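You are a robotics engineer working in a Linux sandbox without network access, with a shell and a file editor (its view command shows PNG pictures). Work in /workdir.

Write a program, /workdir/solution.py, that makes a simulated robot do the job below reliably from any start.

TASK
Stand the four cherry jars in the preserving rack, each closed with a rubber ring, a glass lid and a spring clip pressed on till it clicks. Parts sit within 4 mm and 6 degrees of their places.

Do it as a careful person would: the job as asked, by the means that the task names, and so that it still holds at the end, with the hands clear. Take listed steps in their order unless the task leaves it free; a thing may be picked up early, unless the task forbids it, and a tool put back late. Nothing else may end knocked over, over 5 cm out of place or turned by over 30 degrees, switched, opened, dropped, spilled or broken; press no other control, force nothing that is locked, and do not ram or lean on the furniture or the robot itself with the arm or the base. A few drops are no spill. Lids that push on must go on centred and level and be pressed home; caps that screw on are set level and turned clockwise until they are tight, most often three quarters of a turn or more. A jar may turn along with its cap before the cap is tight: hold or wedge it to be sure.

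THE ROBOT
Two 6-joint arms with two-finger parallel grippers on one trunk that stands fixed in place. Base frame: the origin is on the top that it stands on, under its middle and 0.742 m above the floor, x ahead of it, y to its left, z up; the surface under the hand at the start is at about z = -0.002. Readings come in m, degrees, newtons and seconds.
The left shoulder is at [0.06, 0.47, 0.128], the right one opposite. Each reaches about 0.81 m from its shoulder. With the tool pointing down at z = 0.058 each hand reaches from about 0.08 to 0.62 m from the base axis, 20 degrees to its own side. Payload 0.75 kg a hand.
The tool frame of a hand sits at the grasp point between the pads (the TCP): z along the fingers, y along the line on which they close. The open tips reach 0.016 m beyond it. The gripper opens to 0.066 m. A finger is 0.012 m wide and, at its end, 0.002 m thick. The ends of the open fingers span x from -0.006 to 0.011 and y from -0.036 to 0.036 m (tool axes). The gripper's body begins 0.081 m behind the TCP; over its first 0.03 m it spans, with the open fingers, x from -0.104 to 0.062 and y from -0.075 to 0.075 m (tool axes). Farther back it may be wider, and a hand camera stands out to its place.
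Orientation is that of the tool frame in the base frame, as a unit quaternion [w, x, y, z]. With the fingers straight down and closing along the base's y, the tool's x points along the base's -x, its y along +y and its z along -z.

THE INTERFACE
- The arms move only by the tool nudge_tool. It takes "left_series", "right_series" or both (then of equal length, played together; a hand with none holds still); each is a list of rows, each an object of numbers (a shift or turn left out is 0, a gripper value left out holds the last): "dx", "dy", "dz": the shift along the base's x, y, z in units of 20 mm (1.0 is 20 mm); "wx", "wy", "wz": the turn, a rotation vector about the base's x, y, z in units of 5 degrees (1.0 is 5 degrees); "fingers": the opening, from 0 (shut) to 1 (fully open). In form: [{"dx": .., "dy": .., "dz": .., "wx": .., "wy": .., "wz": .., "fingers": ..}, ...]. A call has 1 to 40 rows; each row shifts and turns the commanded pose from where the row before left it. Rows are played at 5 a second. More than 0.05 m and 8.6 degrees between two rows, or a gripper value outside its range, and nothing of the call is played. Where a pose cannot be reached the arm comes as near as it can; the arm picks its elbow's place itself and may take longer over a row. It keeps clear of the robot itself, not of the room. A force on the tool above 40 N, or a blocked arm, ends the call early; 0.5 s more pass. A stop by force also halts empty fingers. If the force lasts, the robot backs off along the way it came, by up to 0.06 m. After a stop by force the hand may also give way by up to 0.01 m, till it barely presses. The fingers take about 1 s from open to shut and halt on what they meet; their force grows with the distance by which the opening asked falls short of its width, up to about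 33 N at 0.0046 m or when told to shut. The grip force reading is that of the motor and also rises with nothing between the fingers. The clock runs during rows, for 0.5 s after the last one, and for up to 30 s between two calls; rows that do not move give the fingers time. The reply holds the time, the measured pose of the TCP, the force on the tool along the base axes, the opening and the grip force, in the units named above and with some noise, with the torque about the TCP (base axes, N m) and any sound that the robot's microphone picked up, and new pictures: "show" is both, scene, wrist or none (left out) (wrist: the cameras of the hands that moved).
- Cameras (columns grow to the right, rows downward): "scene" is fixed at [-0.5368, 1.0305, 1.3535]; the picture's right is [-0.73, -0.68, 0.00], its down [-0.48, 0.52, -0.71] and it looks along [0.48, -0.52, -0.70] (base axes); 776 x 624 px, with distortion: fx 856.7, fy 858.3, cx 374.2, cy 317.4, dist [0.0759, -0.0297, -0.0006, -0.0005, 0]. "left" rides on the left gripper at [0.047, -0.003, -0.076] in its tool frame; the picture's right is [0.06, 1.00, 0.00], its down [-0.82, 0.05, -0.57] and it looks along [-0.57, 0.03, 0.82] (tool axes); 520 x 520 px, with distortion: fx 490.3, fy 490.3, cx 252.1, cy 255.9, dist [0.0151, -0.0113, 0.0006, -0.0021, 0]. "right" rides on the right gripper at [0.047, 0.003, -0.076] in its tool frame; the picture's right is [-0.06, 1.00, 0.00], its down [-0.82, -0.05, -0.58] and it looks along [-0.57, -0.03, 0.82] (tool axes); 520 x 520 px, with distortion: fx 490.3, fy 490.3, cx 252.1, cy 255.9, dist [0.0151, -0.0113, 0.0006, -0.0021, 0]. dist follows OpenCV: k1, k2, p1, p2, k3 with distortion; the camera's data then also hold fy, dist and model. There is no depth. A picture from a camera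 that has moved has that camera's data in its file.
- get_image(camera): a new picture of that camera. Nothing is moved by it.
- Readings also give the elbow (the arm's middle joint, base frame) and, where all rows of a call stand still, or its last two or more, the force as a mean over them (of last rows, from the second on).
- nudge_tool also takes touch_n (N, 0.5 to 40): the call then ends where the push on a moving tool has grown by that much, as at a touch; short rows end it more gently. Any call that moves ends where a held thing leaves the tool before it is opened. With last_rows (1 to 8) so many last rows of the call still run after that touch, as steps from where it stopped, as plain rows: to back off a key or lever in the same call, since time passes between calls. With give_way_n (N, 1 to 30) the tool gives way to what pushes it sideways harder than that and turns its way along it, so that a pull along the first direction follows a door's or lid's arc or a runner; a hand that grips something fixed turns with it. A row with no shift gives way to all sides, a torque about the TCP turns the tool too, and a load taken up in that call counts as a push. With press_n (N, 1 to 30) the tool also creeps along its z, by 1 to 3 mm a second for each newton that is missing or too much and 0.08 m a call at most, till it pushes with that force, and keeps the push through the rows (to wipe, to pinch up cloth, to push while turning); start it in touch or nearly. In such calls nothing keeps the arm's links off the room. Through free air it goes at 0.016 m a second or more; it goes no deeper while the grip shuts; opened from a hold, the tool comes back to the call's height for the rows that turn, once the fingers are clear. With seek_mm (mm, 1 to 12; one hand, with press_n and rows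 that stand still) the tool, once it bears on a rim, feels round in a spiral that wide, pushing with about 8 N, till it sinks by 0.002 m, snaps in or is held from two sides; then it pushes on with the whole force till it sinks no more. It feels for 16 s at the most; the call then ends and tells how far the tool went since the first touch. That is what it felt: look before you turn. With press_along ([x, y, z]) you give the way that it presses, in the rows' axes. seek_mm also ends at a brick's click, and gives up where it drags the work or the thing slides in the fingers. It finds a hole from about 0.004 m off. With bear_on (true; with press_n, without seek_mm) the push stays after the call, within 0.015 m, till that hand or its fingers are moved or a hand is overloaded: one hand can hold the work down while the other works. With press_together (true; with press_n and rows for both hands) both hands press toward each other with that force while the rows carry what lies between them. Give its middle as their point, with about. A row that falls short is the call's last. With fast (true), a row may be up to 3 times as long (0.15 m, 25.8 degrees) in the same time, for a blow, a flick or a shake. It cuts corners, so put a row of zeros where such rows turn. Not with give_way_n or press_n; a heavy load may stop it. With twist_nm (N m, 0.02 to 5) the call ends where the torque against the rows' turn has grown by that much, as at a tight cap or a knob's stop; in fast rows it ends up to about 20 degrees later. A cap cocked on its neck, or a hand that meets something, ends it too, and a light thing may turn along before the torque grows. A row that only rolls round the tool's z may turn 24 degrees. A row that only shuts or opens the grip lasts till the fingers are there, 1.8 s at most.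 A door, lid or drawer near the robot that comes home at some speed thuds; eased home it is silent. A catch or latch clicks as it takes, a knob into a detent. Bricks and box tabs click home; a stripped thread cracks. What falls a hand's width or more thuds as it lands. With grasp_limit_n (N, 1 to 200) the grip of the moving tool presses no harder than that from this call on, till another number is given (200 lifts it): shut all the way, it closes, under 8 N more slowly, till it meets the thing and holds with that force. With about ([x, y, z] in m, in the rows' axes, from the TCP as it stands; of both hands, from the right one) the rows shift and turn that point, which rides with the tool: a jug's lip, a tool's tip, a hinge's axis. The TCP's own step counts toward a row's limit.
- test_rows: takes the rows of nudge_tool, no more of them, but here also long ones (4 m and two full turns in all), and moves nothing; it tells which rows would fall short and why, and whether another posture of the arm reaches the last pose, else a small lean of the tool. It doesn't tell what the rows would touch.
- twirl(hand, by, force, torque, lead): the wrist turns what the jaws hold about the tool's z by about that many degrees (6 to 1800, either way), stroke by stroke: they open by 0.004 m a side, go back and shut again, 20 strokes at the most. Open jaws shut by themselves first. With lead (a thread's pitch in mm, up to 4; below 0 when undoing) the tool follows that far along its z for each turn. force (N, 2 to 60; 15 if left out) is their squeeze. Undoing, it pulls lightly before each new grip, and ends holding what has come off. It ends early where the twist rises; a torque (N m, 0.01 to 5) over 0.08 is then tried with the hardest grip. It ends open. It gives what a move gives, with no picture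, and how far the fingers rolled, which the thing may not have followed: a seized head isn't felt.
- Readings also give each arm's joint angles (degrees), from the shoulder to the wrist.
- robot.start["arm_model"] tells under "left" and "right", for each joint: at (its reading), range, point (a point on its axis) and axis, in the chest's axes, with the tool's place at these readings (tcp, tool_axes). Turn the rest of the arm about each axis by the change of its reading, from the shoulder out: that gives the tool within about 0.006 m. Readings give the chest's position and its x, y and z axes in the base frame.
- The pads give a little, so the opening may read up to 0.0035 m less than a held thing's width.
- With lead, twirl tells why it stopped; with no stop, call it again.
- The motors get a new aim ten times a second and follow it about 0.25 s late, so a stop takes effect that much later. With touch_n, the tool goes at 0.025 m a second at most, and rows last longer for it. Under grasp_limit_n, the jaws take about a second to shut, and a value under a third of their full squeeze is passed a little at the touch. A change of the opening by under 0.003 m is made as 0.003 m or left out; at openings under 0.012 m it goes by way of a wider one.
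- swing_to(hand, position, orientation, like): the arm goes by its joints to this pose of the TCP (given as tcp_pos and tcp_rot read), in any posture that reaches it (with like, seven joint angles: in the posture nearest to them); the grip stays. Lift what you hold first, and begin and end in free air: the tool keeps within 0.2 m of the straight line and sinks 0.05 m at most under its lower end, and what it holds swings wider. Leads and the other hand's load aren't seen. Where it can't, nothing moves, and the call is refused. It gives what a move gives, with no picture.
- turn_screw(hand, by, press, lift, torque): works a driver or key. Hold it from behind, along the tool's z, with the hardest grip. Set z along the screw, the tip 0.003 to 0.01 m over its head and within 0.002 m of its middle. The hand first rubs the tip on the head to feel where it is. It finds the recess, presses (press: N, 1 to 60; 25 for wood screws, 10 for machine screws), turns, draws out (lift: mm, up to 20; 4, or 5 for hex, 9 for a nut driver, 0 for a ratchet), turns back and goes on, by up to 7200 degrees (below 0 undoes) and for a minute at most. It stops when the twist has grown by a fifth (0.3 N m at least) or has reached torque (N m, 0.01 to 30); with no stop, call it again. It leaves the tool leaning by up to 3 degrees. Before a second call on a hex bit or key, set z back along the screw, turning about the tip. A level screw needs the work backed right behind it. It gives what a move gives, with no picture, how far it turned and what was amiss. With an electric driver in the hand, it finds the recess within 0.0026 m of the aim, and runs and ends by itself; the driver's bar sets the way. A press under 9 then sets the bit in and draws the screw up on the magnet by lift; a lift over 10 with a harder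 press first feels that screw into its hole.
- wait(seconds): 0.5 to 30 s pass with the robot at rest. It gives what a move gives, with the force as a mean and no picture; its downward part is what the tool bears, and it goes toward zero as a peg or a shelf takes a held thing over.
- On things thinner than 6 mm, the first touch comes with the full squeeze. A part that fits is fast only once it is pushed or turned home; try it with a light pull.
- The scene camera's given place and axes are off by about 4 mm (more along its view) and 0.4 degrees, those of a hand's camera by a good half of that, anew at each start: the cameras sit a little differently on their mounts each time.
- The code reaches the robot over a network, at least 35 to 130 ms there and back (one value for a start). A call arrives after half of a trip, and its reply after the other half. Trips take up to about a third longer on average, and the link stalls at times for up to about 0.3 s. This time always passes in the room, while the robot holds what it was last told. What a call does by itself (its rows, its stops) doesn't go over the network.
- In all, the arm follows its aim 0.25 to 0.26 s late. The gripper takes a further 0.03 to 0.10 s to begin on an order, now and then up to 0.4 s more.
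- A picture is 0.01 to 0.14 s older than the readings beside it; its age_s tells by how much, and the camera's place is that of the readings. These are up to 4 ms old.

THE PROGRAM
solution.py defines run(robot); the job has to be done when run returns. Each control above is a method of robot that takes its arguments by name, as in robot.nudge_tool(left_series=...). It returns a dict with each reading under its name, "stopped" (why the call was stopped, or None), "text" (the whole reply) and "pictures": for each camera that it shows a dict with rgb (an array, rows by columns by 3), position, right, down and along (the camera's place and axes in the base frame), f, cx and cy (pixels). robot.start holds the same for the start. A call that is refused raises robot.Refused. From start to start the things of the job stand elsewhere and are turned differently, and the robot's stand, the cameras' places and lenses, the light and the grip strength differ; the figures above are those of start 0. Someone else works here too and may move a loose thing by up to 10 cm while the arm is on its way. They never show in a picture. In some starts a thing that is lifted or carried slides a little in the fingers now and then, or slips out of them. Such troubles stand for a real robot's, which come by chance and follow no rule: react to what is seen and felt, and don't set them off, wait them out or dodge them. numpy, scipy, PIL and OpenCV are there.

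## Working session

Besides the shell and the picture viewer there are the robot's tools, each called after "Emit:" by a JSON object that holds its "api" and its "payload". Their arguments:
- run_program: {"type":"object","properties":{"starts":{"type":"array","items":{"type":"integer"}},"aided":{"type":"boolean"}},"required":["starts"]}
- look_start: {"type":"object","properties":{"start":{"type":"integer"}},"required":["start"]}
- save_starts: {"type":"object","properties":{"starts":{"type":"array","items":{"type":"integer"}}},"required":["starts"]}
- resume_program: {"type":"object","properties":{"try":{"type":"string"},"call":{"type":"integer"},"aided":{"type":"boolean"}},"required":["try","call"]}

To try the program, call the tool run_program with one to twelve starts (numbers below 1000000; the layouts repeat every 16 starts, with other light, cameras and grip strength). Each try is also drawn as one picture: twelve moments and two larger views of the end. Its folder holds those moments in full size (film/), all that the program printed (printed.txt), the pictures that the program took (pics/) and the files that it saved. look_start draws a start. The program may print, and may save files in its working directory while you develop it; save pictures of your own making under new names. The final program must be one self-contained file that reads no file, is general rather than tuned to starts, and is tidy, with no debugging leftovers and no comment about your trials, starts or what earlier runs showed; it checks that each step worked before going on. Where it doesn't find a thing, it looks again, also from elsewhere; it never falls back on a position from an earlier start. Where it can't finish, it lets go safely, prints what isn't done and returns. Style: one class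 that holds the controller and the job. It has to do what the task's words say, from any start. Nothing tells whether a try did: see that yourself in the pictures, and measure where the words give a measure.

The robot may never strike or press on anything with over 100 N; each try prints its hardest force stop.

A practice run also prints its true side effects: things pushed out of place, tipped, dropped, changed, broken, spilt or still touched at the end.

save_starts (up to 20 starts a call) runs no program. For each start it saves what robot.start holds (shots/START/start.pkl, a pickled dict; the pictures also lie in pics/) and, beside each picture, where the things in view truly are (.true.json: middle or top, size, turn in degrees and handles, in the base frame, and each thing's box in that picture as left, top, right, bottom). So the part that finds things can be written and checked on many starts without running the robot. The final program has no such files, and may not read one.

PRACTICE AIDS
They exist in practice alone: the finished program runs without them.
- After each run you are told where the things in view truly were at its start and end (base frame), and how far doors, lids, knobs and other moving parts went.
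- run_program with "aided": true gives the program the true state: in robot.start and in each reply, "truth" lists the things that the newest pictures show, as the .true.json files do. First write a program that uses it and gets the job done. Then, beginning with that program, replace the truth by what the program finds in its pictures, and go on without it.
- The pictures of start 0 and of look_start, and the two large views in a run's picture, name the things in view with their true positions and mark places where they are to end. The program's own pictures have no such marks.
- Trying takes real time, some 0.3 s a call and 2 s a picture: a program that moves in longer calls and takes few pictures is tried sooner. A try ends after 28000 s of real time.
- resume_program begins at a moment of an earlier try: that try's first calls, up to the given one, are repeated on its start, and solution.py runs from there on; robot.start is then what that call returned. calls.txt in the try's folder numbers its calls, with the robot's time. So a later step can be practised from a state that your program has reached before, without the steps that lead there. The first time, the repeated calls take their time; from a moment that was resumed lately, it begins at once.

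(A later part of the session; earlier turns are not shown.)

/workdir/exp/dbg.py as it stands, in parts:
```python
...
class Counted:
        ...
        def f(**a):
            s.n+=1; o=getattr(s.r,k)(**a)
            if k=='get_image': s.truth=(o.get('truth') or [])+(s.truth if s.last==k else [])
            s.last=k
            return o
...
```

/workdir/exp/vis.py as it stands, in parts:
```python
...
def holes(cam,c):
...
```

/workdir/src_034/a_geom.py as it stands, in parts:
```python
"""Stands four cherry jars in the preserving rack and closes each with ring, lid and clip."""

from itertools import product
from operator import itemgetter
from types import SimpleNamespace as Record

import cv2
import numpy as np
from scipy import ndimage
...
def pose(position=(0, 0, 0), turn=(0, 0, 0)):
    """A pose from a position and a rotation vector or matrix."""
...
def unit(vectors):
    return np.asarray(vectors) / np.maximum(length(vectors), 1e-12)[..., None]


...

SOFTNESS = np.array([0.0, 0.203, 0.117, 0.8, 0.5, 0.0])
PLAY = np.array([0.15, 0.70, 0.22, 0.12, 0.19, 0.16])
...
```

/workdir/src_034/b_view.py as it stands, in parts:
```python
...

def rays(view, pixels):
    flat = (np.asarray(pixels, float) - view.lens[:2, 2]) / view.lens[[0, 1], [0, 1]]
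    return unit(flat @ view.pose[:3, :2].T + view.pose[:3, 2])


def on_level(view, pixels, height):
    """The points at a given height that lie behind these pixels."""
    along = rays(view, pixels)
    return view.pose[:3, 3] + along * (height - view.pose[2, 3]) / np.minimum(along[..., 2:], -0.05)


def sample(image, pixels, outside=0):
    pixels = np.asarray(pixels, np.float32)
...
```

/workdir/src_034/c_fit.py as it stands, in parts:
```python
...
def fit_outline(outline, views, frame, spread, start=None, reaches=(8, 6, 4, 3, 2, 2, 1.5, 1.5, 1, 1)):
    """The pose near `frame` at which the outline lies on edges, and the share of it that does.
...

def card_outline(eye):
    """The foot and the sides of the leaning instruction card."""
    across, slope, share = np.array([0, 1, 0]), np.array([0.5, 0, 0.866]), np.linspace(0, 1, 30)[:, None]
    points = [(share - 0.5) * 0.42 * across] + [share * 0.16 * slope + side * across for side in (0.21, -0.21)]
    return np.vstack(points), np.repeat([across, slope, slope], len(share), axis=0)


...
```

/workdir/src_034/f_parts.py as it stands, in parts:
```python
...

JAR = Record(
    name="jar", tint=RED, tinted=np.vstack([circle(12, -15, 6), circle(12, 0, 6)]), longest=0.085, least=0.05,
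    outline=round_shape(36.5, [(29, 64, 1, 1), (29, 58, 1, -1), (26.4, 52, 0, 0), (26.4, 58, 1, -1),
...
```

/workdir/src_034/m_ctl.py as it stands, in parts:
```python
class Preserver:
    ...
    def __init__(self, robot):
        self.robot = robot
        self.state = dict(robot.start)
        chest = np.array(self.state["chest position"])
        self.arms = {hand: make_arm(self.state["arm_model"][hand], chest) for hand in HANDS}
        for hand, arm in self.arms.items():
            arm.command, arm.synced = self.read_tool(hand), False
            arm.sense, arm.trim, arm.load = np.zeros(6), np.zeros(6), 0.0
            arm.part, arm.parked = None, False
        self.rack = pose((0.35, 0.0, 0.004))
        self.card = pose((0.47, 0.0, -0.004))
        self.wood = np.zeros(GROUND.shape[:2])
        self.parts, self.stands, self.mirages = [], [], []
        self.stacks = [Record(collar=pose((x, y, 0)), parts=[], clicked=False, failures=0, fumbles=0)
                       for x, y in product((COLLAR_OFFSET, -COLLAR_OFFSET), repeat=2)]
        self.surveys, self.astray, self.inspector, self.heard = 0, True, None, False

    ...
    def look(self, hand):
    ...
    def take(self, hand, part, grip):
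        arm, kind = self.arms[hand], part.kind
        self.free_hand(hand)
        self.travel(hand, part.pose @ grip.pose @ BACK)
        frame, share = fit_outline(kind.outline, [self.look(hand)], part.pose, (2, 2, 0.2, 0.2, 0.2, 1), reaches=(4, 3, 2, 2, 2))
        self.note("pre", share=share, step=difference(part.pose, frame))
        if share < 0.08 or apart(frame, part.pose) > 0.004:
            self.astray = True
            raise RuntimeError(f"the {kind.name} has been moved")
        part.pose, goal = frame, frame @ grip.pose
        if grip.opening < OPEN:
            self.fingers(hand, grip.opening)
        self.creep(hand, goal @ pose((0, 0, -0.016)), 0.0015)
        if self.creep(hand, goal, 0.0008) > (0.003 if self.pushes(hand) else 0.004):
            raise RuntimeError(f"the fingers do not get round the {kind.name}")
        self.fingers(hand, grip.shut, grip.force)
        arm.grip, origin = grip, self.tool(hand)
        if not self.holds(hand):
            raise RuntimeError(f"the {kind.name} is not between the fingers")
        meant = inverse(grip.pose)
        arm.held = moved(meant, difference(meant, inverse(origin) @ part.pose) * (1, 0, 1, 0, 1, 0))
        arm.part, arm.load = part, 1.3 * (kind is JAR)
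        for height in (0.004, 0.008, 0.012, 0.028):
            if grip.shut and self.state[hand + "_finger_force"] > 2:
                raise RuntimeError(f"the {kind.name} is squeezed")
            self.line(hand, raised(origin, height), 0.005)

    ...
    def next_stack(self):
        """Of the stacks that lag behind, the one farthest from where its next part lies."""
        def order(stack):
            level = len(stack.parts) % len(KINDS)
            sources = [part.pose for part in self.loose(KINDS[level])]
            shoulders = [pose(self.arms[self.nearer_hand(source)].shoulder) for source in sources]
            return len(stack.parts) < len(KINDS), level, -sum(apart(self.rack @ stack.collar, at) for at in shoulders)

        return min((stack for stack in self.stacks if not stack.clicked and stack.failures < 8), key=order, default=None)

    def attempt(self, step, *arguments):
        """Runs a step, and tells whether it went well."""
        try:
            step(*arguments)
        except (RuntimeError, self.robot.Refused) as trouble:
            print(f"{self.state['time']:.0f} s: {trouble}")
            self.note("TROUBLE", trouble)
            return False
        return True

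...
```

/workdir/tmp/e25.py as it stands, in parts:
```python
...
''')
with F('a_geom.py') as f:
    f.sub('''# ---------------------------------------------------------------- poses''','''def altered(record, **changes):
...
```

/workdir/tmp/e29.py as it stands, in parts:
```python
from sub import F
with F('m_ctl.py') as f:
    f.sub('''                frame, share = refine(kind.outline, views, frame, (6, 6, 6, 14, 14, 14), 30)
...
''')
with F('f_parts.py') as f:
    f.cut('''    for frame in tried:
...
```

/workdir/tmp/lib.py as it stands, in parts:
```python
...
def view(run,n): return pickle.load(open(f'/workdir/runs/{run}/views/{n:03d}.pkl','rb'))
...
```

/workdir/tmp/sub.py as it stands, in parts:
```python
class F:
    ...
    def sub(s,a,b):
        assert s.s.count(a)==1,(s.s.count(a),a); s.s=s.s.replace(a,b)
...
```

```bash
cd /workdir/tmp && grep -c "rays(" ../solution.py && python3 - <<'E'
from sub import F
with F('b_view.py') as f:
    f.sub('''def rays(view, pixels):
    flat = (np.asarray(pixels, float) - view.lens[:2, 2]) / view.lens[[0, 1], [0, 1]]
    return unit(flat @ view.pose[:3, :2].T + view.pose[:3, 2])


def on_level(view, pixels, height):
    """The points at a given height that lie behind these pixels."""
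    along = rays(view, pixels)
    return view.pose[:3, 3] + along * (height - view.pose[2, 3]) / np.minimum(along[..., 2:], -0.05)


''','')
with F('a_geom.py') as f:
    f.sub('''"""Stands four cherry jars in the preserving rack and closes each with ring, lid and clip."""
''','''"""Stands four cherry jars in the preserving rack and closes each with ring, lid and clip.

Both arms first learn their errors from the rack's pattern of holes. Then the hand cameras
find the parts by their outlines, and jars, rings, lids and clips go on in that order. A part
that lies the wrong way up or out of a hand's reach is first set down anew. Each part is
measured before it is gripped, in the fingers, and in its seat; each clip must be heard to click.
"""
''')
    f.sub("SOFTNESS = np.array(","# For each joint: degrees of sag per N m, and degrees by which friction holds it back.\nSOFTNESS = np.array(")
with F('c_fit.py') as f:
    f.sub("def card_outline(eye):","def card_outline(_eye):")
with F('f_parts.py') as f:
    f.sub('''JAR = Record(
''','''# A kind of part has:
#   for seeing: its outline, points that show its tint, the longest straight edge to heed (m), the least score;
#   for keeping clear: points of its hull, the radius of its core, posts (x, y, z, radius) that cover it;
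#   ways to lie: rests, tilts (leaning on something), lays (for setting it down), and the turns that change nothing;
#   for seating: the heights of its middle over the plate (seat), of the approach (hover) and of the release (drop),
#   and the lowest that the fingertips may go over its middle (ledge).
JAR = Record(
''')
with F('m_ctl.py') as f:
    f.sub('''        frame, share = fit_outline(kind.outline, [self.look(hand)], part.pose, (2, 2, 0.2, 0.2, 0.2, 1), reaches=(4, 3, 2, 2, 2))
''','''        frame, share = fit_outline(kind.outline, [self.look(hand)], part.pose, (2, 2, 0.2, 0.2, 0.2, 1),
                                   reaches=(4, 3, 2, 2, 2))
''')
    f.sub('''        return min((stack for stack in self.stacks if not stack.clicked and stack.failures < 8), key=order, default=None)
''','''        unfinished = [stack for stack in self.stacks if not stack.clicked and stack.failures < 8]
        return min(unfinished, key=order, default=None)
''')
    f.sub('''        self.rack = pose((0.35, 0.0, 0.004))
''','''        # Until they are measured, the rack is sought straight ahead and the space behind it is kept clear.
        self.rack = pose((0.35, 0.0, 0.004))
''')
    f.sub("except (RuntimeError, self.robot.Refused) as trouble:","except (RuntimeError, ValueError, cv2.error, self.robot.Refused) as trouble:")
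E
cd .. && ./build.sh && awk 'length>120' solution.py; grep -c "note\|truth\|open(" solution.py; md5sum solution.py; cp solution.py tmp/final_a.py
```

```text
2
0
6dc6861be5a70f2ae3689865c363c082  solution.py
```

Emit:
{"api": "run_program", "payload": {"starts": [160000,271825,314162,141427,577220,662613,602214,137031,299800,981001,166666,424251]}}

```text
start 160000: the program ran to its end; ended at 1997 s after 985 calls; force stops 0; side effects: none; picture: runs/035_start160000/film.png
truly, at the start (base frame, m): preserving rack middle [0.376, 0.057, 0.052], turned -76.0 degrees; cherry jar middle [0.427, 0.266, 0.039], turned -85.0 degrees; rubber ring middle [0.256, -0.14, 0.02], turned -85.0 degrees; glass lid middle [0.491, -0.234, 0.009], turned -49.0 degrees; cherry jar middle [0.382, 0.342, 0.039], turned 75.0 degrees; rubber ring middle [0.265, -0.238, 0.02], turned -85.0 degrees; glass lid middle [0.299, -0.191, 0.009], turned -178.0 degrees; cherry jar middle [0.405, 0.537, 0.031], turned 118.0 degrees; rubber ring middle [0.273, -0.335, 0.02], turned -85.0 degrees; glass lid middle [0.443, -0.105, 0.009], turned -37.0 degrees; cherry jar middle [0.329, 0.236, 0.039], turned 140.0 degrees; rubber ring middle [0.351, -0.132, 0.02], turned -85.0 degrees; glass lid middle [0.398, -0.279, 0.009], turned 107.0 degrees; spring clip middle [0.212, 0.511, 0.009], turned -173.0 degrees; spring clip middle [0.183, 0.212, 0.008], turned -13.0 degrees; spring clip middle [0.159, 0.311, 0.009], turned -81.0 degrees
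truly, at the end (base frame, m): preserving rack middle [0.372, 0.108, 0.052], turned -76.0 degrees; cherry jar middle [0.341, 0.056, 0.039], turned -10.0 degrees; rubber ring middle [0.322, 0.14, 0.068], turned 82.0 degrees; glass lid middle [0.423, 0.076, 0.075], turned -20.0 degrees; cherry jar middle [0.403, 0.161, 0.039], turned -60.0 degrees; rubber ring middle [0.423, 0.077, 0.068], turned 6.0 degrees; glass lid middle [0.323, 0.14, 0.075], turned 156.0 degrees; cherry jar middle [0.322, 0.14, 0.039], turned -3.0 degrees; rubber ring middle [0.341, 0.057, 0.068], turned 128.0 degrees; glass lid middle [0.403, 0.16, 0.075], turned -27.0 degrees; cherry jar middle [0.422, 0.076, 0.039], turned -39.0 degrees; rubber ring middle [0.403, 0.16, 0.068], turned -81.0 degrees; glass lid middle [0.341, 0.056, 0.075], turned 155.0 degrees; spring clip middle [0.322, 0.14, 0.071], turned 102.0 degrees; spring clip middle [0.422, 0.076, 0.071], turned 105.0 degrees; spring clip middle [0.341, 0.056, 0.071], turned 103.0 degrees
Jar 1: closed
Jar 2: closed
Jar 3: closed
Jar 4: closed

start 271825: the program ran to its end; ended at 1648 s after 834 calls; force stops 0; side effects: none; picture: runs/035_start271825/film.png
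truly, at the start (base frame, m): preserving rack middle [0.336, 0.047, 0.051], turned -93.0 degrees; cherry jar middle [0.419, 0.205, 0.038], turned 54.0 degrees; rubber ring middle [0.174, -0.14, 0.019], turned -89.0 degrees; glass lid middle [0.411, -0.244, 0.008], turned -30.0 degrees; rubber ring middle [0.175, -0.238, 0.019], turned -89.0 degrees; glass lid middle [0.283, -0.201, 0.008], turned 162.0 degrees; cherry jar middle [0.297, 0.309, 0.038], turned 174.0 degrees; rubber ring middle [0.176, -0.336, 0.019], turned -89.0 degrees; glass lid middle [0.364, -0.138, 0.008], turned -89.0 degrees; cherry jar middle [0.335, 0.207, 0.038], turned 86.0 degrees; rubber ring middle [0.269, -0.139, 0.019], turned -89.0 degrees; glass lid middle [0.344, -0.358, 0.008], turned 116.0 degrees; spring clip middle [0.201, 0.405, 0.009], turned -20.0 degrees; spring clip middle [0.031, 0.283, 0.001], turned -143.0 degrees; spring clip middle [0.212, 0.273, 0.009], turned 7.0 degrees; spring clip middle [0.276, 0.515, 0.001], turned 14.0 degrees
truly, at the end (base frame, m): preserving rack middle [0.336, 0.047, 0.051], turned -93.0 degrees; cherry jar middle [0.292, 0.004, 0.038], turned 51.0 degrees; rubber ring middle [0.296, 0.091, 0.067], turned 36.0 degrees; glass lid middle [0.377, 0.001, 0.074], turned 69.0 degrees; cherry jar middle [0.296, 0.091, 0.038], turned 16.0 degrees; rubber ring middle [0.377, 0.002, 0.067], turned -170.0 degrees; glass lid middle [0.296, 0.091, 0.074], turned -6.0 degrees; cherry jar middle [0.381, 0.086, 0.038], turned 172.0 degrees; rubber ring middle [0.292, 0.005, 0.067], turned -54.0 degrees; glass lid middle [0.38, 0.087, 0.074], turned -62.0 degrees; cherry jar middle [0.378, 0.002, 0.038], turned 8.0 degrees; rubber ring middle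 [0.381, 0.087, 0.067], turned -133.0 degrees; glass lid middle [0.292, 0.004, 0.074], turned -67.0 degrees; spring clip middle [0.292, 0.004, 0.07], turned 87.0 degrees; spring clip middle [0.381, 0.086, 0.07], turned 86.0 degrees; spring clip middle [0.378, 0.002, 0.07], turned 88.0 degrees
Jar 1: closed
Jar 2: closed
Jar 3: closed
Jar 4: closed

start 314162: the program ran to its end; ended at 1669 s after 805 calls; force stops 0; side effects: none; picture: runs/035_start314162/film.png
truly, at the start (base frame, m): preserving rack middle [0.294, -0.041, 0.048], turned -87.0 degrees; cherry jar middle [0.438, 0.163, 0.035], turned -160.0 degrees; rubber ring middle [0.288, -0.21, 0.016], turned -84.0 degrees; glass lid middle [0.505, -0.4, 0.005], turned 20.0 degrees; cherry jar middle [0.385, 0.445, 0.031], turned -37.0 degrees; rubber ring middle [0.299, -0.308, 0.016], turned -84.0 degrees; glass lid middle [0.364, -0.289, 0.005], turned 85.0 degrees; cherry jar middle [0.282, 0.262, 0.035], turned 86.0 degrees; rubber ring middle [0.31, -0.405, 0.016], turned -84.0 degrees; glass lid middle [0.485, -0.203, 0.005], turned -141.0 degrees; cherry jar middle [0.332, 0.171, 0.035], turned -84.0 degrees; rubber ring middle [0.383, -0.2, 0.016], turned -84.0 degrees; glass lid middle [0.366, -0.477, -0.003], turned 134.0 degrees; spring clip middle [0.146, 0.305, 0.002], turned -12.0 degrees; spring clip middle [0.184, 0.233, 0.006], turned 148.0 degrees; spring clip middle [0.207, 0.153, 0.006], turned -13.0 degrees
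truly, at the end (base frame, m): preserving rack middle [0.294, -0.041, 0.048], turned -87.0 degrees; cherry jar middle [0.255, -0.086, 0.035], turned -22.0 degrees; rubber ring middle [0.336, 0.006, 0.064], turned 121.0 degrees; glass lid middle [0.339, -0.08, 0.071], turned 173.0 degrees; cherry jar middle [0.25, -0.001, 0.035], turned -170.0 degrees; rubber ring middle [0.34, -0.08, 0.064], turned -126.0 degrees; glass lid middle [0.25, -0.002, 0.071], turned -112.0 degrees; cherry jar middle [0.336, 0.006, 0.035], turned 89.0 degrees; rubber ring middle [0.255, -0.086, 0.064], turned -47.0 degrees; glass lid middle [0.335, 0.006, 0.071], turned 178.0 degrees; cherry jar middle [0.34, -0.08, 0.035], turned 23.0 degrees; rubber ring middle [0.25, -0.001, 0.064], turned -155.0 degrees; glass lid middle [0.255, -0.085, 0.071], turned -89.0 degrees; spring clip middle [0.25, -0.001, 0.067], turned -85.0 degrees; spring clip middle [0.255, -0.086, 0.067], turned 92.0 degrees; spring clip middle [0.34, -0.08, 0.067], turned -84.0 degrees
606 s: a part does not sit in its place
645 s: the ring is squeezed
Jar 1: closed
Jar 2: closed
Jar 3: closed
Jar 4: closed

start 141427: the program ran to its end; ended at 2196 s after 1076 calls; force stops 0; side effects: none; picture: runs/035_start141427/film.png
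truly, at the start (base frame, m): preserving rack middle [0.389, -0.048, 0.054], turned -89.0 degrees; cherry jar middle [0.45, 0.116, 0.041], turned 172.0 degrees; rubber ring middle [0.292, -0.24, 0.022], turned -81.0 degrees; glass lid middle [0.557, -0.458, 0.007], turned -85.0 degrees; cherry jar middle [0.474, 0.253, 0.041], turned -48.0 degrees; rubber ring middle [0.307, -0.337, 0.022], turned -81.0 degrees; glass lid middle [0.527, -0.308, 0.011], turned 37.0 degrees; cherry jar middle [0.395, 0.379, 0.041], turned 144.0 degrees; rubber ring middle [0.323, -0.433, 0.022], turned -81.0 degrees; glass lid middle [0.447, -0.209, 0.011], turned -54.0 degrees; cherry jar middle [0.341, 0.143, 0.041], turned 51.0 degrees; rubber ring middle [0.386, -0.225, 0.022], turned -81.0 degrees; glass lid middle [0.437, -0.361, 0.011], turned -53.0 degrees; spring clip middle [0.184, 0.344, 0.01], turned 28.0 degrees; spring clip middle [0.174, 0.249, 0.008], turned -159.0 degrees; spring clip middle [0.158, 0.053, 0.004], turned 156.0 degrees
truly, at the end (base frame, m): preserving rack middle [0.389, -0.048, 0.054], turned -89.0 degrees; cherry jar middle [0.432, -0.09, 0.041], turned -113.0 degrees; rubber ring middle [0.347, -0.005, 0.07], turned 32.0 degrees; glass lid middle [0.345, -0.091, 0.077], turned 173.0 degrees; cherry jar middle [0.433, -0.005, 0.041], turned 42.0 degrees; rubber ring middle [0.432, -0.09, 0.07], turned -126.0 degrees; glass lid middle [0.347, -0.004, 0.077], turned 127.0 degrees; cherry jar middle [0.347, -0.005, 0.041], turned -141.0 degrees; rubber ring middle [0.345, -0.092, 0.07], turned 146.0 degrees; glass lid middle [0.433, -0.005, 0.077], turned -8.0 degrees; cherry jar middle [0.345, -0.091, 0.041], turned -128.0 degrees; rubber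 ring middle [0.433, -0.005, 0.07], turned 116.0 degrees; glass lid middle [0.431, -0.09, 0.077], turned 47.0 degrees; spring clip middle [0.347, -0.005, 0.073], turned -88.0 degrees; spring clip middle [0.433, -0.005, 0.073], turned 88.0 degrees; spring clip middle [0.432, -0.09, 0.073], turned -90.0 degrees
246 s: stopped in row 4 (left hand): the held thing left the tool; the commanded pose is now the measured one
1017 s: stopped in row 4 (right hand): the held thing left the tool; the commanded pose is now the measured one
1251 s: stopped in row 4 (right hand): the held thing left the tool; the commanded pose is now the measured one
Jar 1: closed
Jar 2: closed
Jar 3: closed
Jar 4: closed

start 577220: the program ran to its end; ended at 1642 s after 825 calls; force stops 0; side effects: none; picture: runs/035_start577220/film.png
truly, at the start (base frame, m): preserving rack middle [0.368, 0.031, 0.056], turned -4.0 degrees; cherry jar middle [0.494, 0.226, 0.043], turned -95.0 degrees; rubber ring middle [0.246, -0.138, 0.024], turned -94.0 degrees; glass lid middle [0.383, -0.368, 0.013], turned -10.0 degrees; cherry jar middle [0.404, 0.498, 0.04], turned 63.0 degrees; rubber ring middle [0.239, -0.236, 0.024], turned -94.0 degrees; glass lid middle [0.295, -0.196, 0.013], turned -13.0 degrees; cherry jar middle [0.436, 0.363, 0.043], turned 172.0 degrees; rubber ring middle [0.232, -0.333, 0.024], turned -94.0 degrees; glass lid middle [0.426, -0.144, 0.013], turned 12.0 degrees; cherry jar middle [0.4, 0.235, 0.043], turned -95.0 degrees; rubber ring middle [0.341, -0.145, 0.024], turned -94.0 degrees; glass lid middle [0.302, -0.286, 0.013], turned -151.0 degrees; spring clip middle [0.278, 0.333, 0.014], turned 24.0 degrees; spring clip middle [0.244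, 0.263, 0.011], turned -157.0 degrees; spring clip middle [0.572, 0.436, 0.01], turned -84.0 degrees
truly, at the end (base frame, m): preserving rack middle [0.368, 0.031, 0.056], turned -4.0 degrees; cherry jar middle [0.322, -0.009, 0.043], turned -128.0 degrees; rubber ring middle [0.328, 0.075, 0.072], turned -98.0 degrees; glass lid middle [0.321, -0.008, 0.079], turned -151.0 degrees; cherry jar middle [0.329, 0.076, 0.043], turned -74.0 degrees; rubber ring middle [0.406, -0.015, 0.072], turned -173.0 degrees; glass lid middle [0.329, 0.075, 0.079], turned -62.0 degrees; cherry jar middle [0.412, 0.07, 0.043], turned 49.0 degrees; rubber ring middle [0.321, -0.009, 0.072], turned 119.0 degrees; glass lid middle [0.411, 0.07, 0.079], turned 56.0 degrees; cherry jar middle [0.406, -0.015, 0.043], turned 82.0 degrees; rubber ring middle [0.412, 0.071, 0.072], turned 124.0 degrees; glass lid middle [0.406, -0.015, 0.079], turned -128.0 degrees; spring clip middle [0.412, 0.07, 0.075], turned 86.0 degrees; spring clip middle [0.322, -0.009, 0.075], turned -94.0 degrees; spring clip middle [0.406, -0.015, 0.075], turned -93.0 degrees
Jar 1: closed
Jar 2: closed
Jar 3: closed
Jar 4: closed

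start 662613: the program ran to its end; ended at 2139 s after 991 calls; force stops 0; side effects: none; picture: runs/035_start662613/film.png
truly, at the start (base frame, m): preserving rack middle [0.333, -0.02, 0.05], turned -93.0 degrees; cherry jar middle [0.436, 0.161, 0.038], turned -127.0 degrees; rubber ring middle [0.238, -0.197, 0.018], turned -93.0 degrees; glass lid middle [0.442, -0.44, 0.007], turned -172.0 degrees; cherry jar middle [0.501, 0.253, 0.038], turned 13.0 degrees; rubber ring middle [0.233, -0.294, 0.018], turned -93.0 degrees; glass lid middle [0.422, -0.305, 0.007], turned -93.0 degrees; cherry jar middle [0.378, 0.358, 0.038], turned -162.0 degrees; rubber ring middle [0.227, -0.392, 0.018], turned -93.0 degrees; glass lid middle [0.412, -0.172, 0.007], turned -99.0 degrees; cherry jar middle [0.354, 0.161, 0.038], turned -93.0 degrees; rubber ring middle [0.333, -0.202, 0.018], turned -93.0 degrees; glass lid middle [0.295, -0.293, 0.007], turned 132.0 degrees; spring clip middle [0.237, 0.43, 0.007], turned 178.0 degrees; spring clip middle [0.092, 0.162, 0.0], turned -22.0 degrees; spring clip middle [0.255, 0.135, 0.008], turned -89.0 degrees
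truly, at the end (base frame, m): preserving rack middle [0.333, -0.02, 0.05], turned -93.0 degrees; cherry jar middle [0.289, -0.06, 0.038], turned -11.0 degrees; rubber ring middle [0.295, 0.026, 0.066], turned 10.0 degrees; glass lid middle [0.29, -0.06, 0.074], turned -136.0 degrees; cherry jar middle [0.377, 0.02, 0.038], turned -137.0 degrees; rubber ring middle [0.372, -0.064, 0.066], turned -166.0 degrees; glass lid middle [0.372, -0.064, 0.074], turned 159.0 degrees; cherry jar middle [0.295, 0.025, 0.038], turned -60.0 degrees; rubber ring middle [0.289, -0.06, 0.066], turned 150.0 degrees; glass lid middle [0.378, 0.02, 0.074], turned -78.0 degrees; cherry jar middle [0.372, -0.064, 0.038], turned 24.0 degrees; rubber ring middle [0.377, 0.021, 0.066], turned 52.0 degrees; glass lid middle [0.295, 0.025, 0.074], turned 55.0 degrees; spring clip middle [0.295, 0.025, 0.07], turned 87.0 degrees; spring clip middle [0.289, -0.06, 0.07], turned -92.0 degrees; spring clip middle [0.372, -0.064, 0.07], turned -93.0 degrees
441 s: a jar is not where it was seen
1732 s: stopped in row 36 (left hand): the held thing left the tool; the commanded pose is now the measured one
1758 s: a clip is not where it was seen
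2022 s: a part does not sit in its place
Jar 1: closed
Jar 2: closed
Jar 3: closed
Jar 4: closed

start 602214: the program ran to its end; ended at 2306 s after 1143 calls; force stops 2, the hardest at 51 N; side effects: none; picture: runs/035_start602214/film.png
truly, at the start (base frame, m): preserving rack middle [0.356, 0.021, 0.052], turned 85.0 degrees; cherry jar middle [0.474, 0.2, 0.04], turned -91.0 degrees; rubber ring middle [0.278, -0.161, 0.021], turned -91.0 degrees; glass lid middle [0.48, -0.372, 0.009], turned -31.0 degrees; cherry jar middle [0.434, 0.305, 0.04], turned 105.0 degrees; rubber ring middle [0.276, -0.259, 0.021], turned -91.0 degrees; glass lid middle [0.366, -0.236, 0.009], turned -162.0 degrees; cherry jar middle [0.492, 0.417, 0.04], turned 86.0 degrees; rubber ring middle [0.275, -0.357, 0.021], turned -91.0 degrees; glass lid middle [0.457, -0.137, 0.009], turned -80.0 degrees; cherry jar middle [0.379, 0.202, 0.04], turned -91.0 degrees; rubber ring middle [0.373, -0.162, 0.021], turned -91.0 degrees; glass lid middle [0.224, -0.434, 0.001], turned 98.0 degrees; spring clip middle [0.291, 0.383, 0.01], turned -55.0 degrees; spring clip middle [0.163, 0.172, 0.002], turned 93.0 degrees; spring clip middle [0.229, 0.282, 0.008], turned -152.0 degrees
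truly, at the end (base frame, m): preserving rack middle [0.357, 0.021, 0.052], turned 85.0 degrees; cherry jar middle [0.311, -0.02, 0.04], turned -53.0 degrees; rubber ring middle [0.397, -0.025, 0.069], turned 18.0 degrees; glass lid middle [0.396, -0.024, 0.076], turned 84.0 degrees; cherry jar middle [0.404, 0.06, 0.04], turned -80.0 degrees; rubber ring middle [0.319, 0.067, 0.069], turned -64.0 degrees; glass lid middle [0.319, 0.067, 0.076], turned 145.0 degrees; cherry jar middle [0.319, 0.067, 0.04], turned 6.0 degrees; rubber ring middle [0.311, -0.019, 0.069], turned 134.0 degrees; glass lid middle [0.403, 0.06, 0.076], turned -76.0 degrees; cherry jar middle [0.397, -0.025, 0.04], turned 69.0 degrees; rubber ring middle [0.404, 0.059, 0.069], turned 157.0 degrees; glass lid middle [0.31, -0.019, 0.076], turned -55.0 degrees; spring clip middle [0.319, 0.067, 0.072], turned -95.0 degrees; spring clip middle [0.397, -0.025, 0.072], turned 83.0 degrees; spring clip middle [0.311, -0.02, 0.072], turned 84.0 degrees
678 s: stopped in row 6 (right hand): the held thing left the tool; the commanded pose is now the measured one
1105 s: the lid has been moved
1365 s: stopped in row 6 (right hand): the held thing left the tool; the commanded pose is now the measured one
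1533 s: stopped in row 4 (right hand): the force on the tool passed its limit at 48 N (the readings are from after the stop); the commanded pose is now the measured one
1557 s: stopped in row 3 (right hand): the force on the tool passed its limit at 51 N (the readings are from after the stop); the commanded pose is now the measured one
Jar 1: closed
Jar 2: closed
Jar 3: closed
Jar 4: closed

start 137031: the program ran to its end; ended at 1838 s after 885 calls; force stops 0; side effects: none; picture: runs/035_start137031/film.png
truly, at the start (base frame, m): preserving rack middle [0.357, -0.007, 0.055], turned -83.0 degrees; cherry jar middle [0.428, 0.194, 0.043], turned 15.0 degrees; rubber ring middle [0.254, -0.185, 0.023], turned -92.0 degrees; glass lid middle [0.462, -0.367, 0.012], turned -4.0 degrees; cherry jar middle [0.352, 0.416, 0.043], turned -162.0 degrees; rubber ring middle [0.25, -0.283, 0.023], turned -92.0 degrees; glass lid middle [0.353, -0.424, 0.012], turned 35.0 degrees; cherry jar middle [0.442, 0.402, 0.043], turned 171.0 degrees; rubber ring middle [0.247, -0.381, 0.023], turned -92.0 degrees; glass lid middle [0.454, -0.17, 0.012], turned 24.0 degrees; cherry jar middle [0.315, 0.193, 0.043], turned 93.0 degrees; rubber ring middle [0.349, -0.189, 0.023], turned -92.0 degrees; glass lid middle [0.298, -0.325, 0.012], turned 153.0 degrees; spring clip middle [0.119, 0.314, 0.005], turned -48.0 degrees; spring clip middle [0.098, 0.19, 0.005], turned 96.0 degrees; spring clip middle [0.243, 0.168, 0.02], turned -86.0 degrees
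truly, at the end (base frame, m): preserving rack middle [0.357, -0.007, 0.055], turned -83.0 degrees; cherry jar middle [0.32, -0.056, 0.043], turned -143.0 degrees; rubber ring middle [0.311, 0.029, 0.071], turned -154.0 degrees; glass lid middle [0.402, -0.044, 0.079], turned 79.0 degrees; cherry jar middle [0.31, 0.029, 0.043], turned -109.0 degrees; rubber ring middle [0.403, -0.044, 0.071], turned -115.0 degrees; glass lid middle [0.319, -0.057, 0.079], turned 32.0 degrees; cherry jar middle [0.394, 0.041, 0.043], turned -76.0 degrees; rubber ring middle [0.319, -0.056, 0.071], turned 110.0 degrees; glass lid middle [0.394, 0.04, 0.079], turned 15.0 degrees; cherry jar middle [0.403, -0.044, 0.043], turned -125.0 degrees; rubber ring middle [0.394, 0.041, 0.071], turned -160.0 degrees; glass lid middle [0.31, 0.028, 0.079], turned -171.0 degrees; spring clip middle [0.394, 0.041, 0.075], turned 98.0 degrees; spring clip middle [0.31, 0.029, 0.075], turned 98.0 degrees; spring clip middle [0.403, -0.044, 0.075], turned 97.0 degrees
1286 s: the clip has been moved
1551 s: a clip is not where it was seen
Jar 1: closed
Jar 2: closed
Jar 3: closed
Jar 4: closed

start 299800: the program ran to its end; ended at 1762 s after 827 calls; force stops 0; side effects: none; picture: runs/035_start299800/film.png
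truly, at the start (base frame, m): preserving rack middle [0.296, 0.042, 0.05], turned -103.0 degrees; cherry jar middle [0.441, 0.249, 0.037], turned -90.0 degrees; rubber ring middle [0.214, -0.142, 0.018], turned -88.0 degrees; glass lid middle [0.467, -0.305, 0.004], turned -111.0 degrees; cherry jar middle [0.45, 0.358, 0.037], turned -163.0 degrees; rubber ring middle [0.216, -0.24, 0.018], turned -89.0 degrees; glass lid middle [0.364, -0.23, 0.007], turned -43.0 degrees; cherry jar middle [0.418, 0.457, 0.037], turned 15.0 degrees; rubber ring middle [0.217, -0.338, 0.018], turned -89.0 degrees; glass lid middle [0.404, -0.138, 0.007], turned -89.0 degrees; cherry jar middle [0.324, 0.284, 0.037], turned 52.0 degrees; rubber ring middle [0.309, -0.14, 0.018], turned -89.0 degrees; glass lid middle [0.274, -0.331, 0.007], turned -25.0 degrees; spring clip middle [0.225, 0.489, 0.008], turned -60.0 degrees; spring clip middle [0.153, 0.26, 0.0], turned 110.0 degrees; spring clip middle [0.314, 0.457, 0.008], turned -177.0 degrees
truly, at the end (base frame, m): preserving rack middle [0.296, 0.042, 0.05], turned -103.0 degrees; cherry jar middle [0.243, 0.011, 0.037], turned -73.0 degrees; rubber ring middle [0.263, 0.096, 0.066], turned 174.0 degrees; glass lid middle [0.244, 0.011, 0.073], turned 109.0 degrees; cherry jar middle [0.348, 0.075, 0.037], turned -12.0 degrees; rubber ring middle [0.328, -0.01, 0.066], turned 179.0 degrees; glass lid middle [0.264, 0.095, 0.073], turned 64.0 degrees; cherry jar middle [0.264, 0.096, 0.037], turned -103.0 degrees; rubber ring middle [0.244, 0.011, 0.066], turned 124.0 degrees; glass lid middle [0.348, 0.075, 0.073], turned -43.0 degrees; cherry jar middle [0.328, -0.01, 0.037], turned -171.0 degrees; rubber ring middle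 [0.349, 0.075, 0.066], turned 126.0 degrees; glass lid middle [0.328, -0.011, 0.073], turned 63.0 degrees; spring clip middle [0.264, 0.096, 0.069], turned 75.0 degrees; spring clip middle [0.328, -0.01, 0.069], turned -104.0 degrees; spring clip middle [0.243, 0.011, 0.069], turned 77.0 degrees
Jar 1: closed
Jar 2: closed
Jar 3: closed
Jar 4: closed

start 981001: the program ran to its end; ended at 2149 s after 1049 calls; force stops 0; side effects: none; picture: runs/035_start981001/film.png
truly, at the start (base frame, m): preserving rack middle [0.335, 0.08, 0.049], turned -91.0 degrees; cherry jar middle [0.445, 0.229, 0.037], turned 9.0 degrees; rubber ring middle [0.247, -0.1, 0.018], turned -91.0 degrees; glass lid middle [0.44, -0.376, -0.002], turned -50.0 degrees; cherry jar middle [0.421, 0.362, 0.037], turned 3.0 degrees; rubber ring middle [0.246, -0.198, 0.018], turned -91.0 degrees; glass lid middle [0.353, -0.211, 0.006], turned -110.0 degrees; cherry jar middle [0.406, 0.564, 0.019], turned -13.0 degrees; rubber ring middle [0.244, -0.296, 0.018], turned -91.0 degrees; glass lid middle [0.404, -0.109, 0.006], turned -43.0 degrees; cherry jar middle [0.329, 0.259, 0.037], turned -97.0 degrees; rubber ring middle [0.342, -0.102, 0.018], turned -91.0 degrees; glass lid middle [0.328, -0.362, 0.003], turned -177.0 degrees; spring clip middle [0.232, 0.468, 0.007], turned 146.0 degrees; spring clip middle [0.147, 0.247, -0.001], turned -134.0 degrees; preserving fittings board middle [0.341, -0.2, 0.006], turned -91.0 degrees
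truly, at the end (base frame, m): preserving rack middle [0.335, 0.08, 0.049], turned -91.0 degrees; cherry jar middle [0.292, 0.039, 0.037], turned 23.0 degrees; rubber ring middle [0.377, 0.037, 0.066], turned -88.0 degrees; glass lid middle [0.292, 0.039, 0.073], turned 80.0 degrees; cherry jar middle [0.379, 0.123, 0.037], turned -133.0 degrees; rubber ring middle [0.292, 0.126, 0.066], turned 120.0 degrees; glass lid middle [0.292, 0.126, 0.073], turned 175.0 degrees; cherry jar middle [0.292, 0.125, 0.037], turned 159.0 degrees; rubber ring middle [0.292, 0.039, 0.066], turned 119.0 degrees; glass lid middle [0.379, 0.123, 0.073], turned -148.0 degrees; cherry jar middle [0.377, 0.036, 0.037], turned -113.0 degrees; rubber ring middle [0.379, 0.123, 0.066], turned 104.0 degrees; glass lid middle [0.377, 0.037, 0.073], turned 5.0 degrees; spring clip middle [0.292, 0.125, 0.069], turned 89.0 degrees; spring clip middle [0.292, 0.039, 0.069], turned -89.0 degrees; spring clip middle [0.377, 0.036, 0.069], turned 89.0 degrees
997 s: stopped in row 2 (right hand): the held thing left the tool; the commanded pose is now the measured one
1391 s: stopped in row 10 (left hand): the held thing left the tool; the commanded pose is now the measured one
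Jar 1: closed
Jar 2: closed
Jar 3: closed
Jar 4: closed

start 166666: the program ran to its end; ended at 2426 s after 1159 calls; force stops 0; side effects: none; picture: runs/035_start166666/film.png
truly, at the start (base frame, m): preserving rack middle [0.401, -0.006, 0.052], turned 174.0 degrees; cherry jar middle [0.466, 0.179, 0.039], turned -91.0 degrees; rubber ring middle [0.22, -0.172, 0.02], turned -93.0 degrees; glass lid middle [0.449, -0.336, 0.009], turned 68.0 degrees; cherry jar middle [0.572, 0.289, 0.022], turned 71.0 degrees; rubber ring middle [0.214, -0.27, 0.02], turned -93.0 degrees; glass lid middle [0.347, -0.286, 0.009], turned -22.0 degrees; cherry jar middle [0.433, 0.417, 0.039], turned -79.0 degrees; rubber ring middle [0.208, -0.368, 0.02], turned -93.0 degrees; glass lid middle [0.409, -0.183, 0.009], turned -93.0 degrees; cherry jar middle [0.371, 0.212, 0.039], turned 112.0 degrees; rubber ring middle [0.315, -0.178, 0.02], turned -93.0 degrees; glass lid middle [0.317, -0.398, 0.009], turned 0.0 degrees; spring clip middle [0.225, 0.411, 0.008], turned -31.0 degrees; spring clip middle [0.121, 0.159, 0.002], turned 121.0 degrees; spring clip middle [0.272, 0.267, 0.01], turned 154.0 degrees
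truly, at the end (base frame, m): preserving rack middle [0.401, -0.006, 0.052], turned 174.0 degrees; cherry jar middle [0.364, 0.041, 0.039], turned 172.0 degrees; rubber ring middle [0.364, 0.041, 0.068], turned -135.0 degrees; glass lid middle [0.44, -0.053, 0.075], turned 171.0 degrees; cherry jar middle [0.353, -0.044, 0.039], turned 60.0 degrees; rubber ring middle [0.44, -0.053, 0.068], turned -178.0 degrees; glass lid middle [0.365, 0.04, 0.075], turned -73.0 degrees; cherry jar middle [0.449, 0.03, 0.039], turned -115.0 degrees; rubber ring middle [0.353, -0.045, 0.068], turned -78.0 degrees; glass lid middle [0.449, 0.03, 0.075], turned -68.0 degrees; cherry jar middle [0.439, -0.053, 0.039], turned -133.0 degrees; rubber ring middle [0.449, 0.03, 0.068], turned -103.0 degrees; glass lid middle [0.353, -0.044, 0.075], turned -48.0 degrees; spring clip middle [0.364, 0.041, 0.072], turned 81.0 degrees; spring clip middle [0.353, -0.044, 0.072], turned 83.0 degrees; spring clip middle [0.439, -0.053, 0.072], turned 81.0 degrees
253 s: the place for the jar cannot be reached
1279 s: the clip has been moved
2130 s: stopped in row 9 (left hand): the held thing left the tool; the commanded pose is now the measured one
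Jar 1: closed
Jar 2: closed
Jar 3: closed
Jar 4: closed

start 424251: the program ran to its end; ended at 1711 s after 868 calls; force stops 0; side effects: none; picture: runs/035_start424251/film.png
truly, at the start (base frame, m): preserving rack middle [0.391, -0.007, 0.05], turned -99.0 degrees; cherry jar middle [0.499, 0.147, 0.038], turned 85.0 degrees; rubber ring middle [0.255, -0.161, 0.019], turned -97.0 degrees; glass lid middle [0.24, -0.424, 0.004], turned 50.0 degrees; cherry jar middle [0.459, 0.291, 0.038], turned 43.0 degrees; rubber ring middle [0.244, -0.258, 0.019], turned -97.0 degrees; glass lid middle [0.339, -0.326, 0.007], turned -134.0 degrees; cherry jar middle [0.515, 0.414, 0.038], turned 15.0 degrees; rubber ring middle [0.232, -0.356, 0.019], turned -97.0 degrees; glass lid middle [0.444, -0.183, 0.007], turned -97.0 degrees; cherry jar middle [0.393, 0.189, 0.038], turned -97.0 degrees; rubber ring middle [0.35, -0.172, 0.019], turned -97.0 degrees; glass lid middle [0.328, -0.226, 0.007], turned 140.0 degrees; spring clip middle [0.261, 0.42, 0.005], turned -57.0 degrees; spring clip middle [0.312, 0.241, 0.008], turned -83.0 degrees; spring clip middle [0.374, 0.311, 0.008], turned 66.0 degrees
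truly, at the end (base frame, m): preserving rack middle [0.391, -0.007, 0.05], turned -99.0 degrees; cherry jar middle [0.424, -0.057, 0.038], turned 167.0 degrees; rubber ring middle [0.357, 0.042, 0.067], turned -61.0 degrees; glass lid middle [0.341, -0.042, 0.074], turned 174.0 degrees; cherry jar middle [0.44, 0.029, 0.038], turned 95.0 degrees; rubber ring middle [0.424, -0.057, 0.067], turned 177.0 degrees; glass lid middle [0.424, -0.056, 0.074], turned -46.0 degrees; cherry jar middle [0.356, 0.042, 0.038], turned 52.0 degrees; rubber ring middle [0.342, -0.042, 0.067], turned -51.0 degrees; glass lid middle [0.44, 0.03, 0.074], turned -106.0 degrees; cherry jar middle [0.342, -0.042, 0.038], turned 45.0 degrees; rubber ring middle [0.441, 0.029, 0.067], turned 113.0 degrees; glass lid middle [0.356, 0.042, 0.074], turned 85.0 degrees; spring clip middle [0.356, 0.042, 0.07], turned -100.0 degrees; spring clip middle [0.424, -0.057, 0.07], turned 81.0 degrees; spring clip middle [0.342, -0.042, 0.07], turned -100.0 degrees
Jar 1: closed
Jar 2: closed
Jar 3: closed
Jar 4: closed
```

```bash
cd /workdir && md5sum solution.py && wc solution.py && ls -d runs/035* && cat tmp/mont.py && ls runs/035_start602214 && ls runs/035_start602214/pics | tail -20
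```

```text
6dc6861be5a70f2ae3689865c363c082  solution.py
 1489  9332 76775 solution.py
runs/035_start137031
runs/035_start141427
runs/035_start160000
runs/035_start166666
runs/035_start271825
runs/035_start299800
runs/035_start314162
runs/035_start424251
runs/035_start577220
runs/035_start602214
runs/035_start662613
runs/035_start981001
import sys, cv2, numpy as np, os
def mont(files,out,cols=3,size=None):
    ims=[]
    for f in files:
        im=cv2.imread(f) if isinstance(f,str) else f.copy()
        if size: im=cv2.resize(im,(size,int(size*im.shape[0]/im.shape[1])),interpolation=cv2.INTER_AREA)
        if isinstance(f,str): cv2.putText(im,os.path.basename(f)[:-4],(5,18),0,0.6,(0,255,255),2)
        ims.append(im)
    H=max(i.shape[0] for i in ims); W=max(i.shape[1] for i in ims)
    rows=(len(ims)+cols-1)//cols
    o=np.zeros((rows*H,min(cols,len(ims))*W,3),np.uint8)
    for k,im in enumerate(ims):
        r,c=divmod(k,cols); o[r*H:r*H+im.shape[0],c*W:c*W+im.shape[1]]=im
    cv2.imwrite(out,o)
if __name__=='__main__':
    mont(sys.argv[4:],sys.argv[1],int(sys.argv[2]),int(sys.argv[3]) or None)
calls.txt
film
film.png
pics
printed.txt
solution.py
959_left.json
959_left.png
961_left.json
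961_left.png
964_left.json
964_left.png
974_left.json
974_left.png
975_right.json
975_right.png
982_left.json
982_left.png
984_left.json
984_left.png
987_left.json
987_left.png
998_left.json
998_left.png
999_right.json
999_right.png
```

```bash
cd /workdir && for d in runs/035_start*/; do echo "== $d"; cat $d/printed.txt; done
```

```text
== runs/035_start137031/
1286 s: the clip has been moved
1551 s: a clip is not where it was seen
Jar 1: closed
Jar 2: closed
Jar 3: closed
Jar 4: closed
== runs/035_start141427/
246 s: stopped in row 4 (left hand): the held thing left the tool; the commanded pose is now the measured one
1017 s: stopped in row 4 (right hand): the held thing left the tool; the commanded pose is now the measured one
1251 s: stopped in row 4 (right hand): the held thing left the tool; the commanded pose is now the measured one
Jar 1: closed
Jar 2: closed
Jar 3: closed
Jar 4: closed
== runs/035_start160000/
Jar 1: closed
Jar 2: closed
Jar 3: closed
Jar 4: closed
== runs/035_start166666/
253 s: the place for the jar cannot be reached
1279 s: the clip has been moved
2130 s: stopped in row 9 (left hand): the held thing left the tool; the commanded pose is now the measured one
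Jar 1: closed
Jar 2: closed
Jar 3: closed
Jar 4: closed
== runs/035_start271825/
Jar 1: closed
Jar 2: closed
Jar 3: closed
Jar 4: closed
== runs/035_start299800/
Jar 1: closed
Jar 2: closed
Jar 3: closed
Jar 4: closed
== runs/035_start314162/
606 s: a part does not sit in its place
645 s: the ring is squeezed
Jar 1: closed
Jar 2: closed
Jar 3: closed
Jar 4: closed
== runs/035_start424251/
Jar 1: closed
Jar 2: closed
Jar 3: closed
Jar 4: closed
== runs/035_start577220/
Jar 1: closed
Jar 2: closed
Jar 3: closed
Jar 4: closed
== runs/035_start602214/
678 s: stopped in row 6 (right hand): the held thing left the tool; the commanded pose is now the measured one
1105 s: the lid has been moved
1365 s: stopped in row 6 (right hand): the held thing left the tool; the commanded pose is now the measured one
1533 s: stopped in row 4 (right hand): the force on the tool passed its limit at 48 N (the readings are from after the stop); the commanded pose is now the measured one
1557 s: stopped in row 3 (right hand): the force on the tool passed its limit at 51 N (the readings are from after the stop); the commanded pose is now the measured one
Jar 1: closed
Jar 2: closed
Jar 3: closed
Jar 4: closed
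== runs/035_start662613/
441 s: a jar is not where it was seen
1732 s: stopped in row 36 (left hand): the held thing left the tool; the commanded pose is now the measured one
1758 s: a clip is not where it was seen
2022 s: a part does not sit in its place
Jar 1: closed
Jar 2: closed
Jar 3: closed
Jar 4: closed
== runs/035_start981001/
997 s: stopped in row 2 (right hand): the held thing left the tool; the commanded pose is now the measured one
1391 s: stopped in row 10 (left hand): the held thing left the tool; the commanded pose is now the measured one
Jar 1: closed
Jar 2: closed
Jar 3: closed
Jar 4: closed
```

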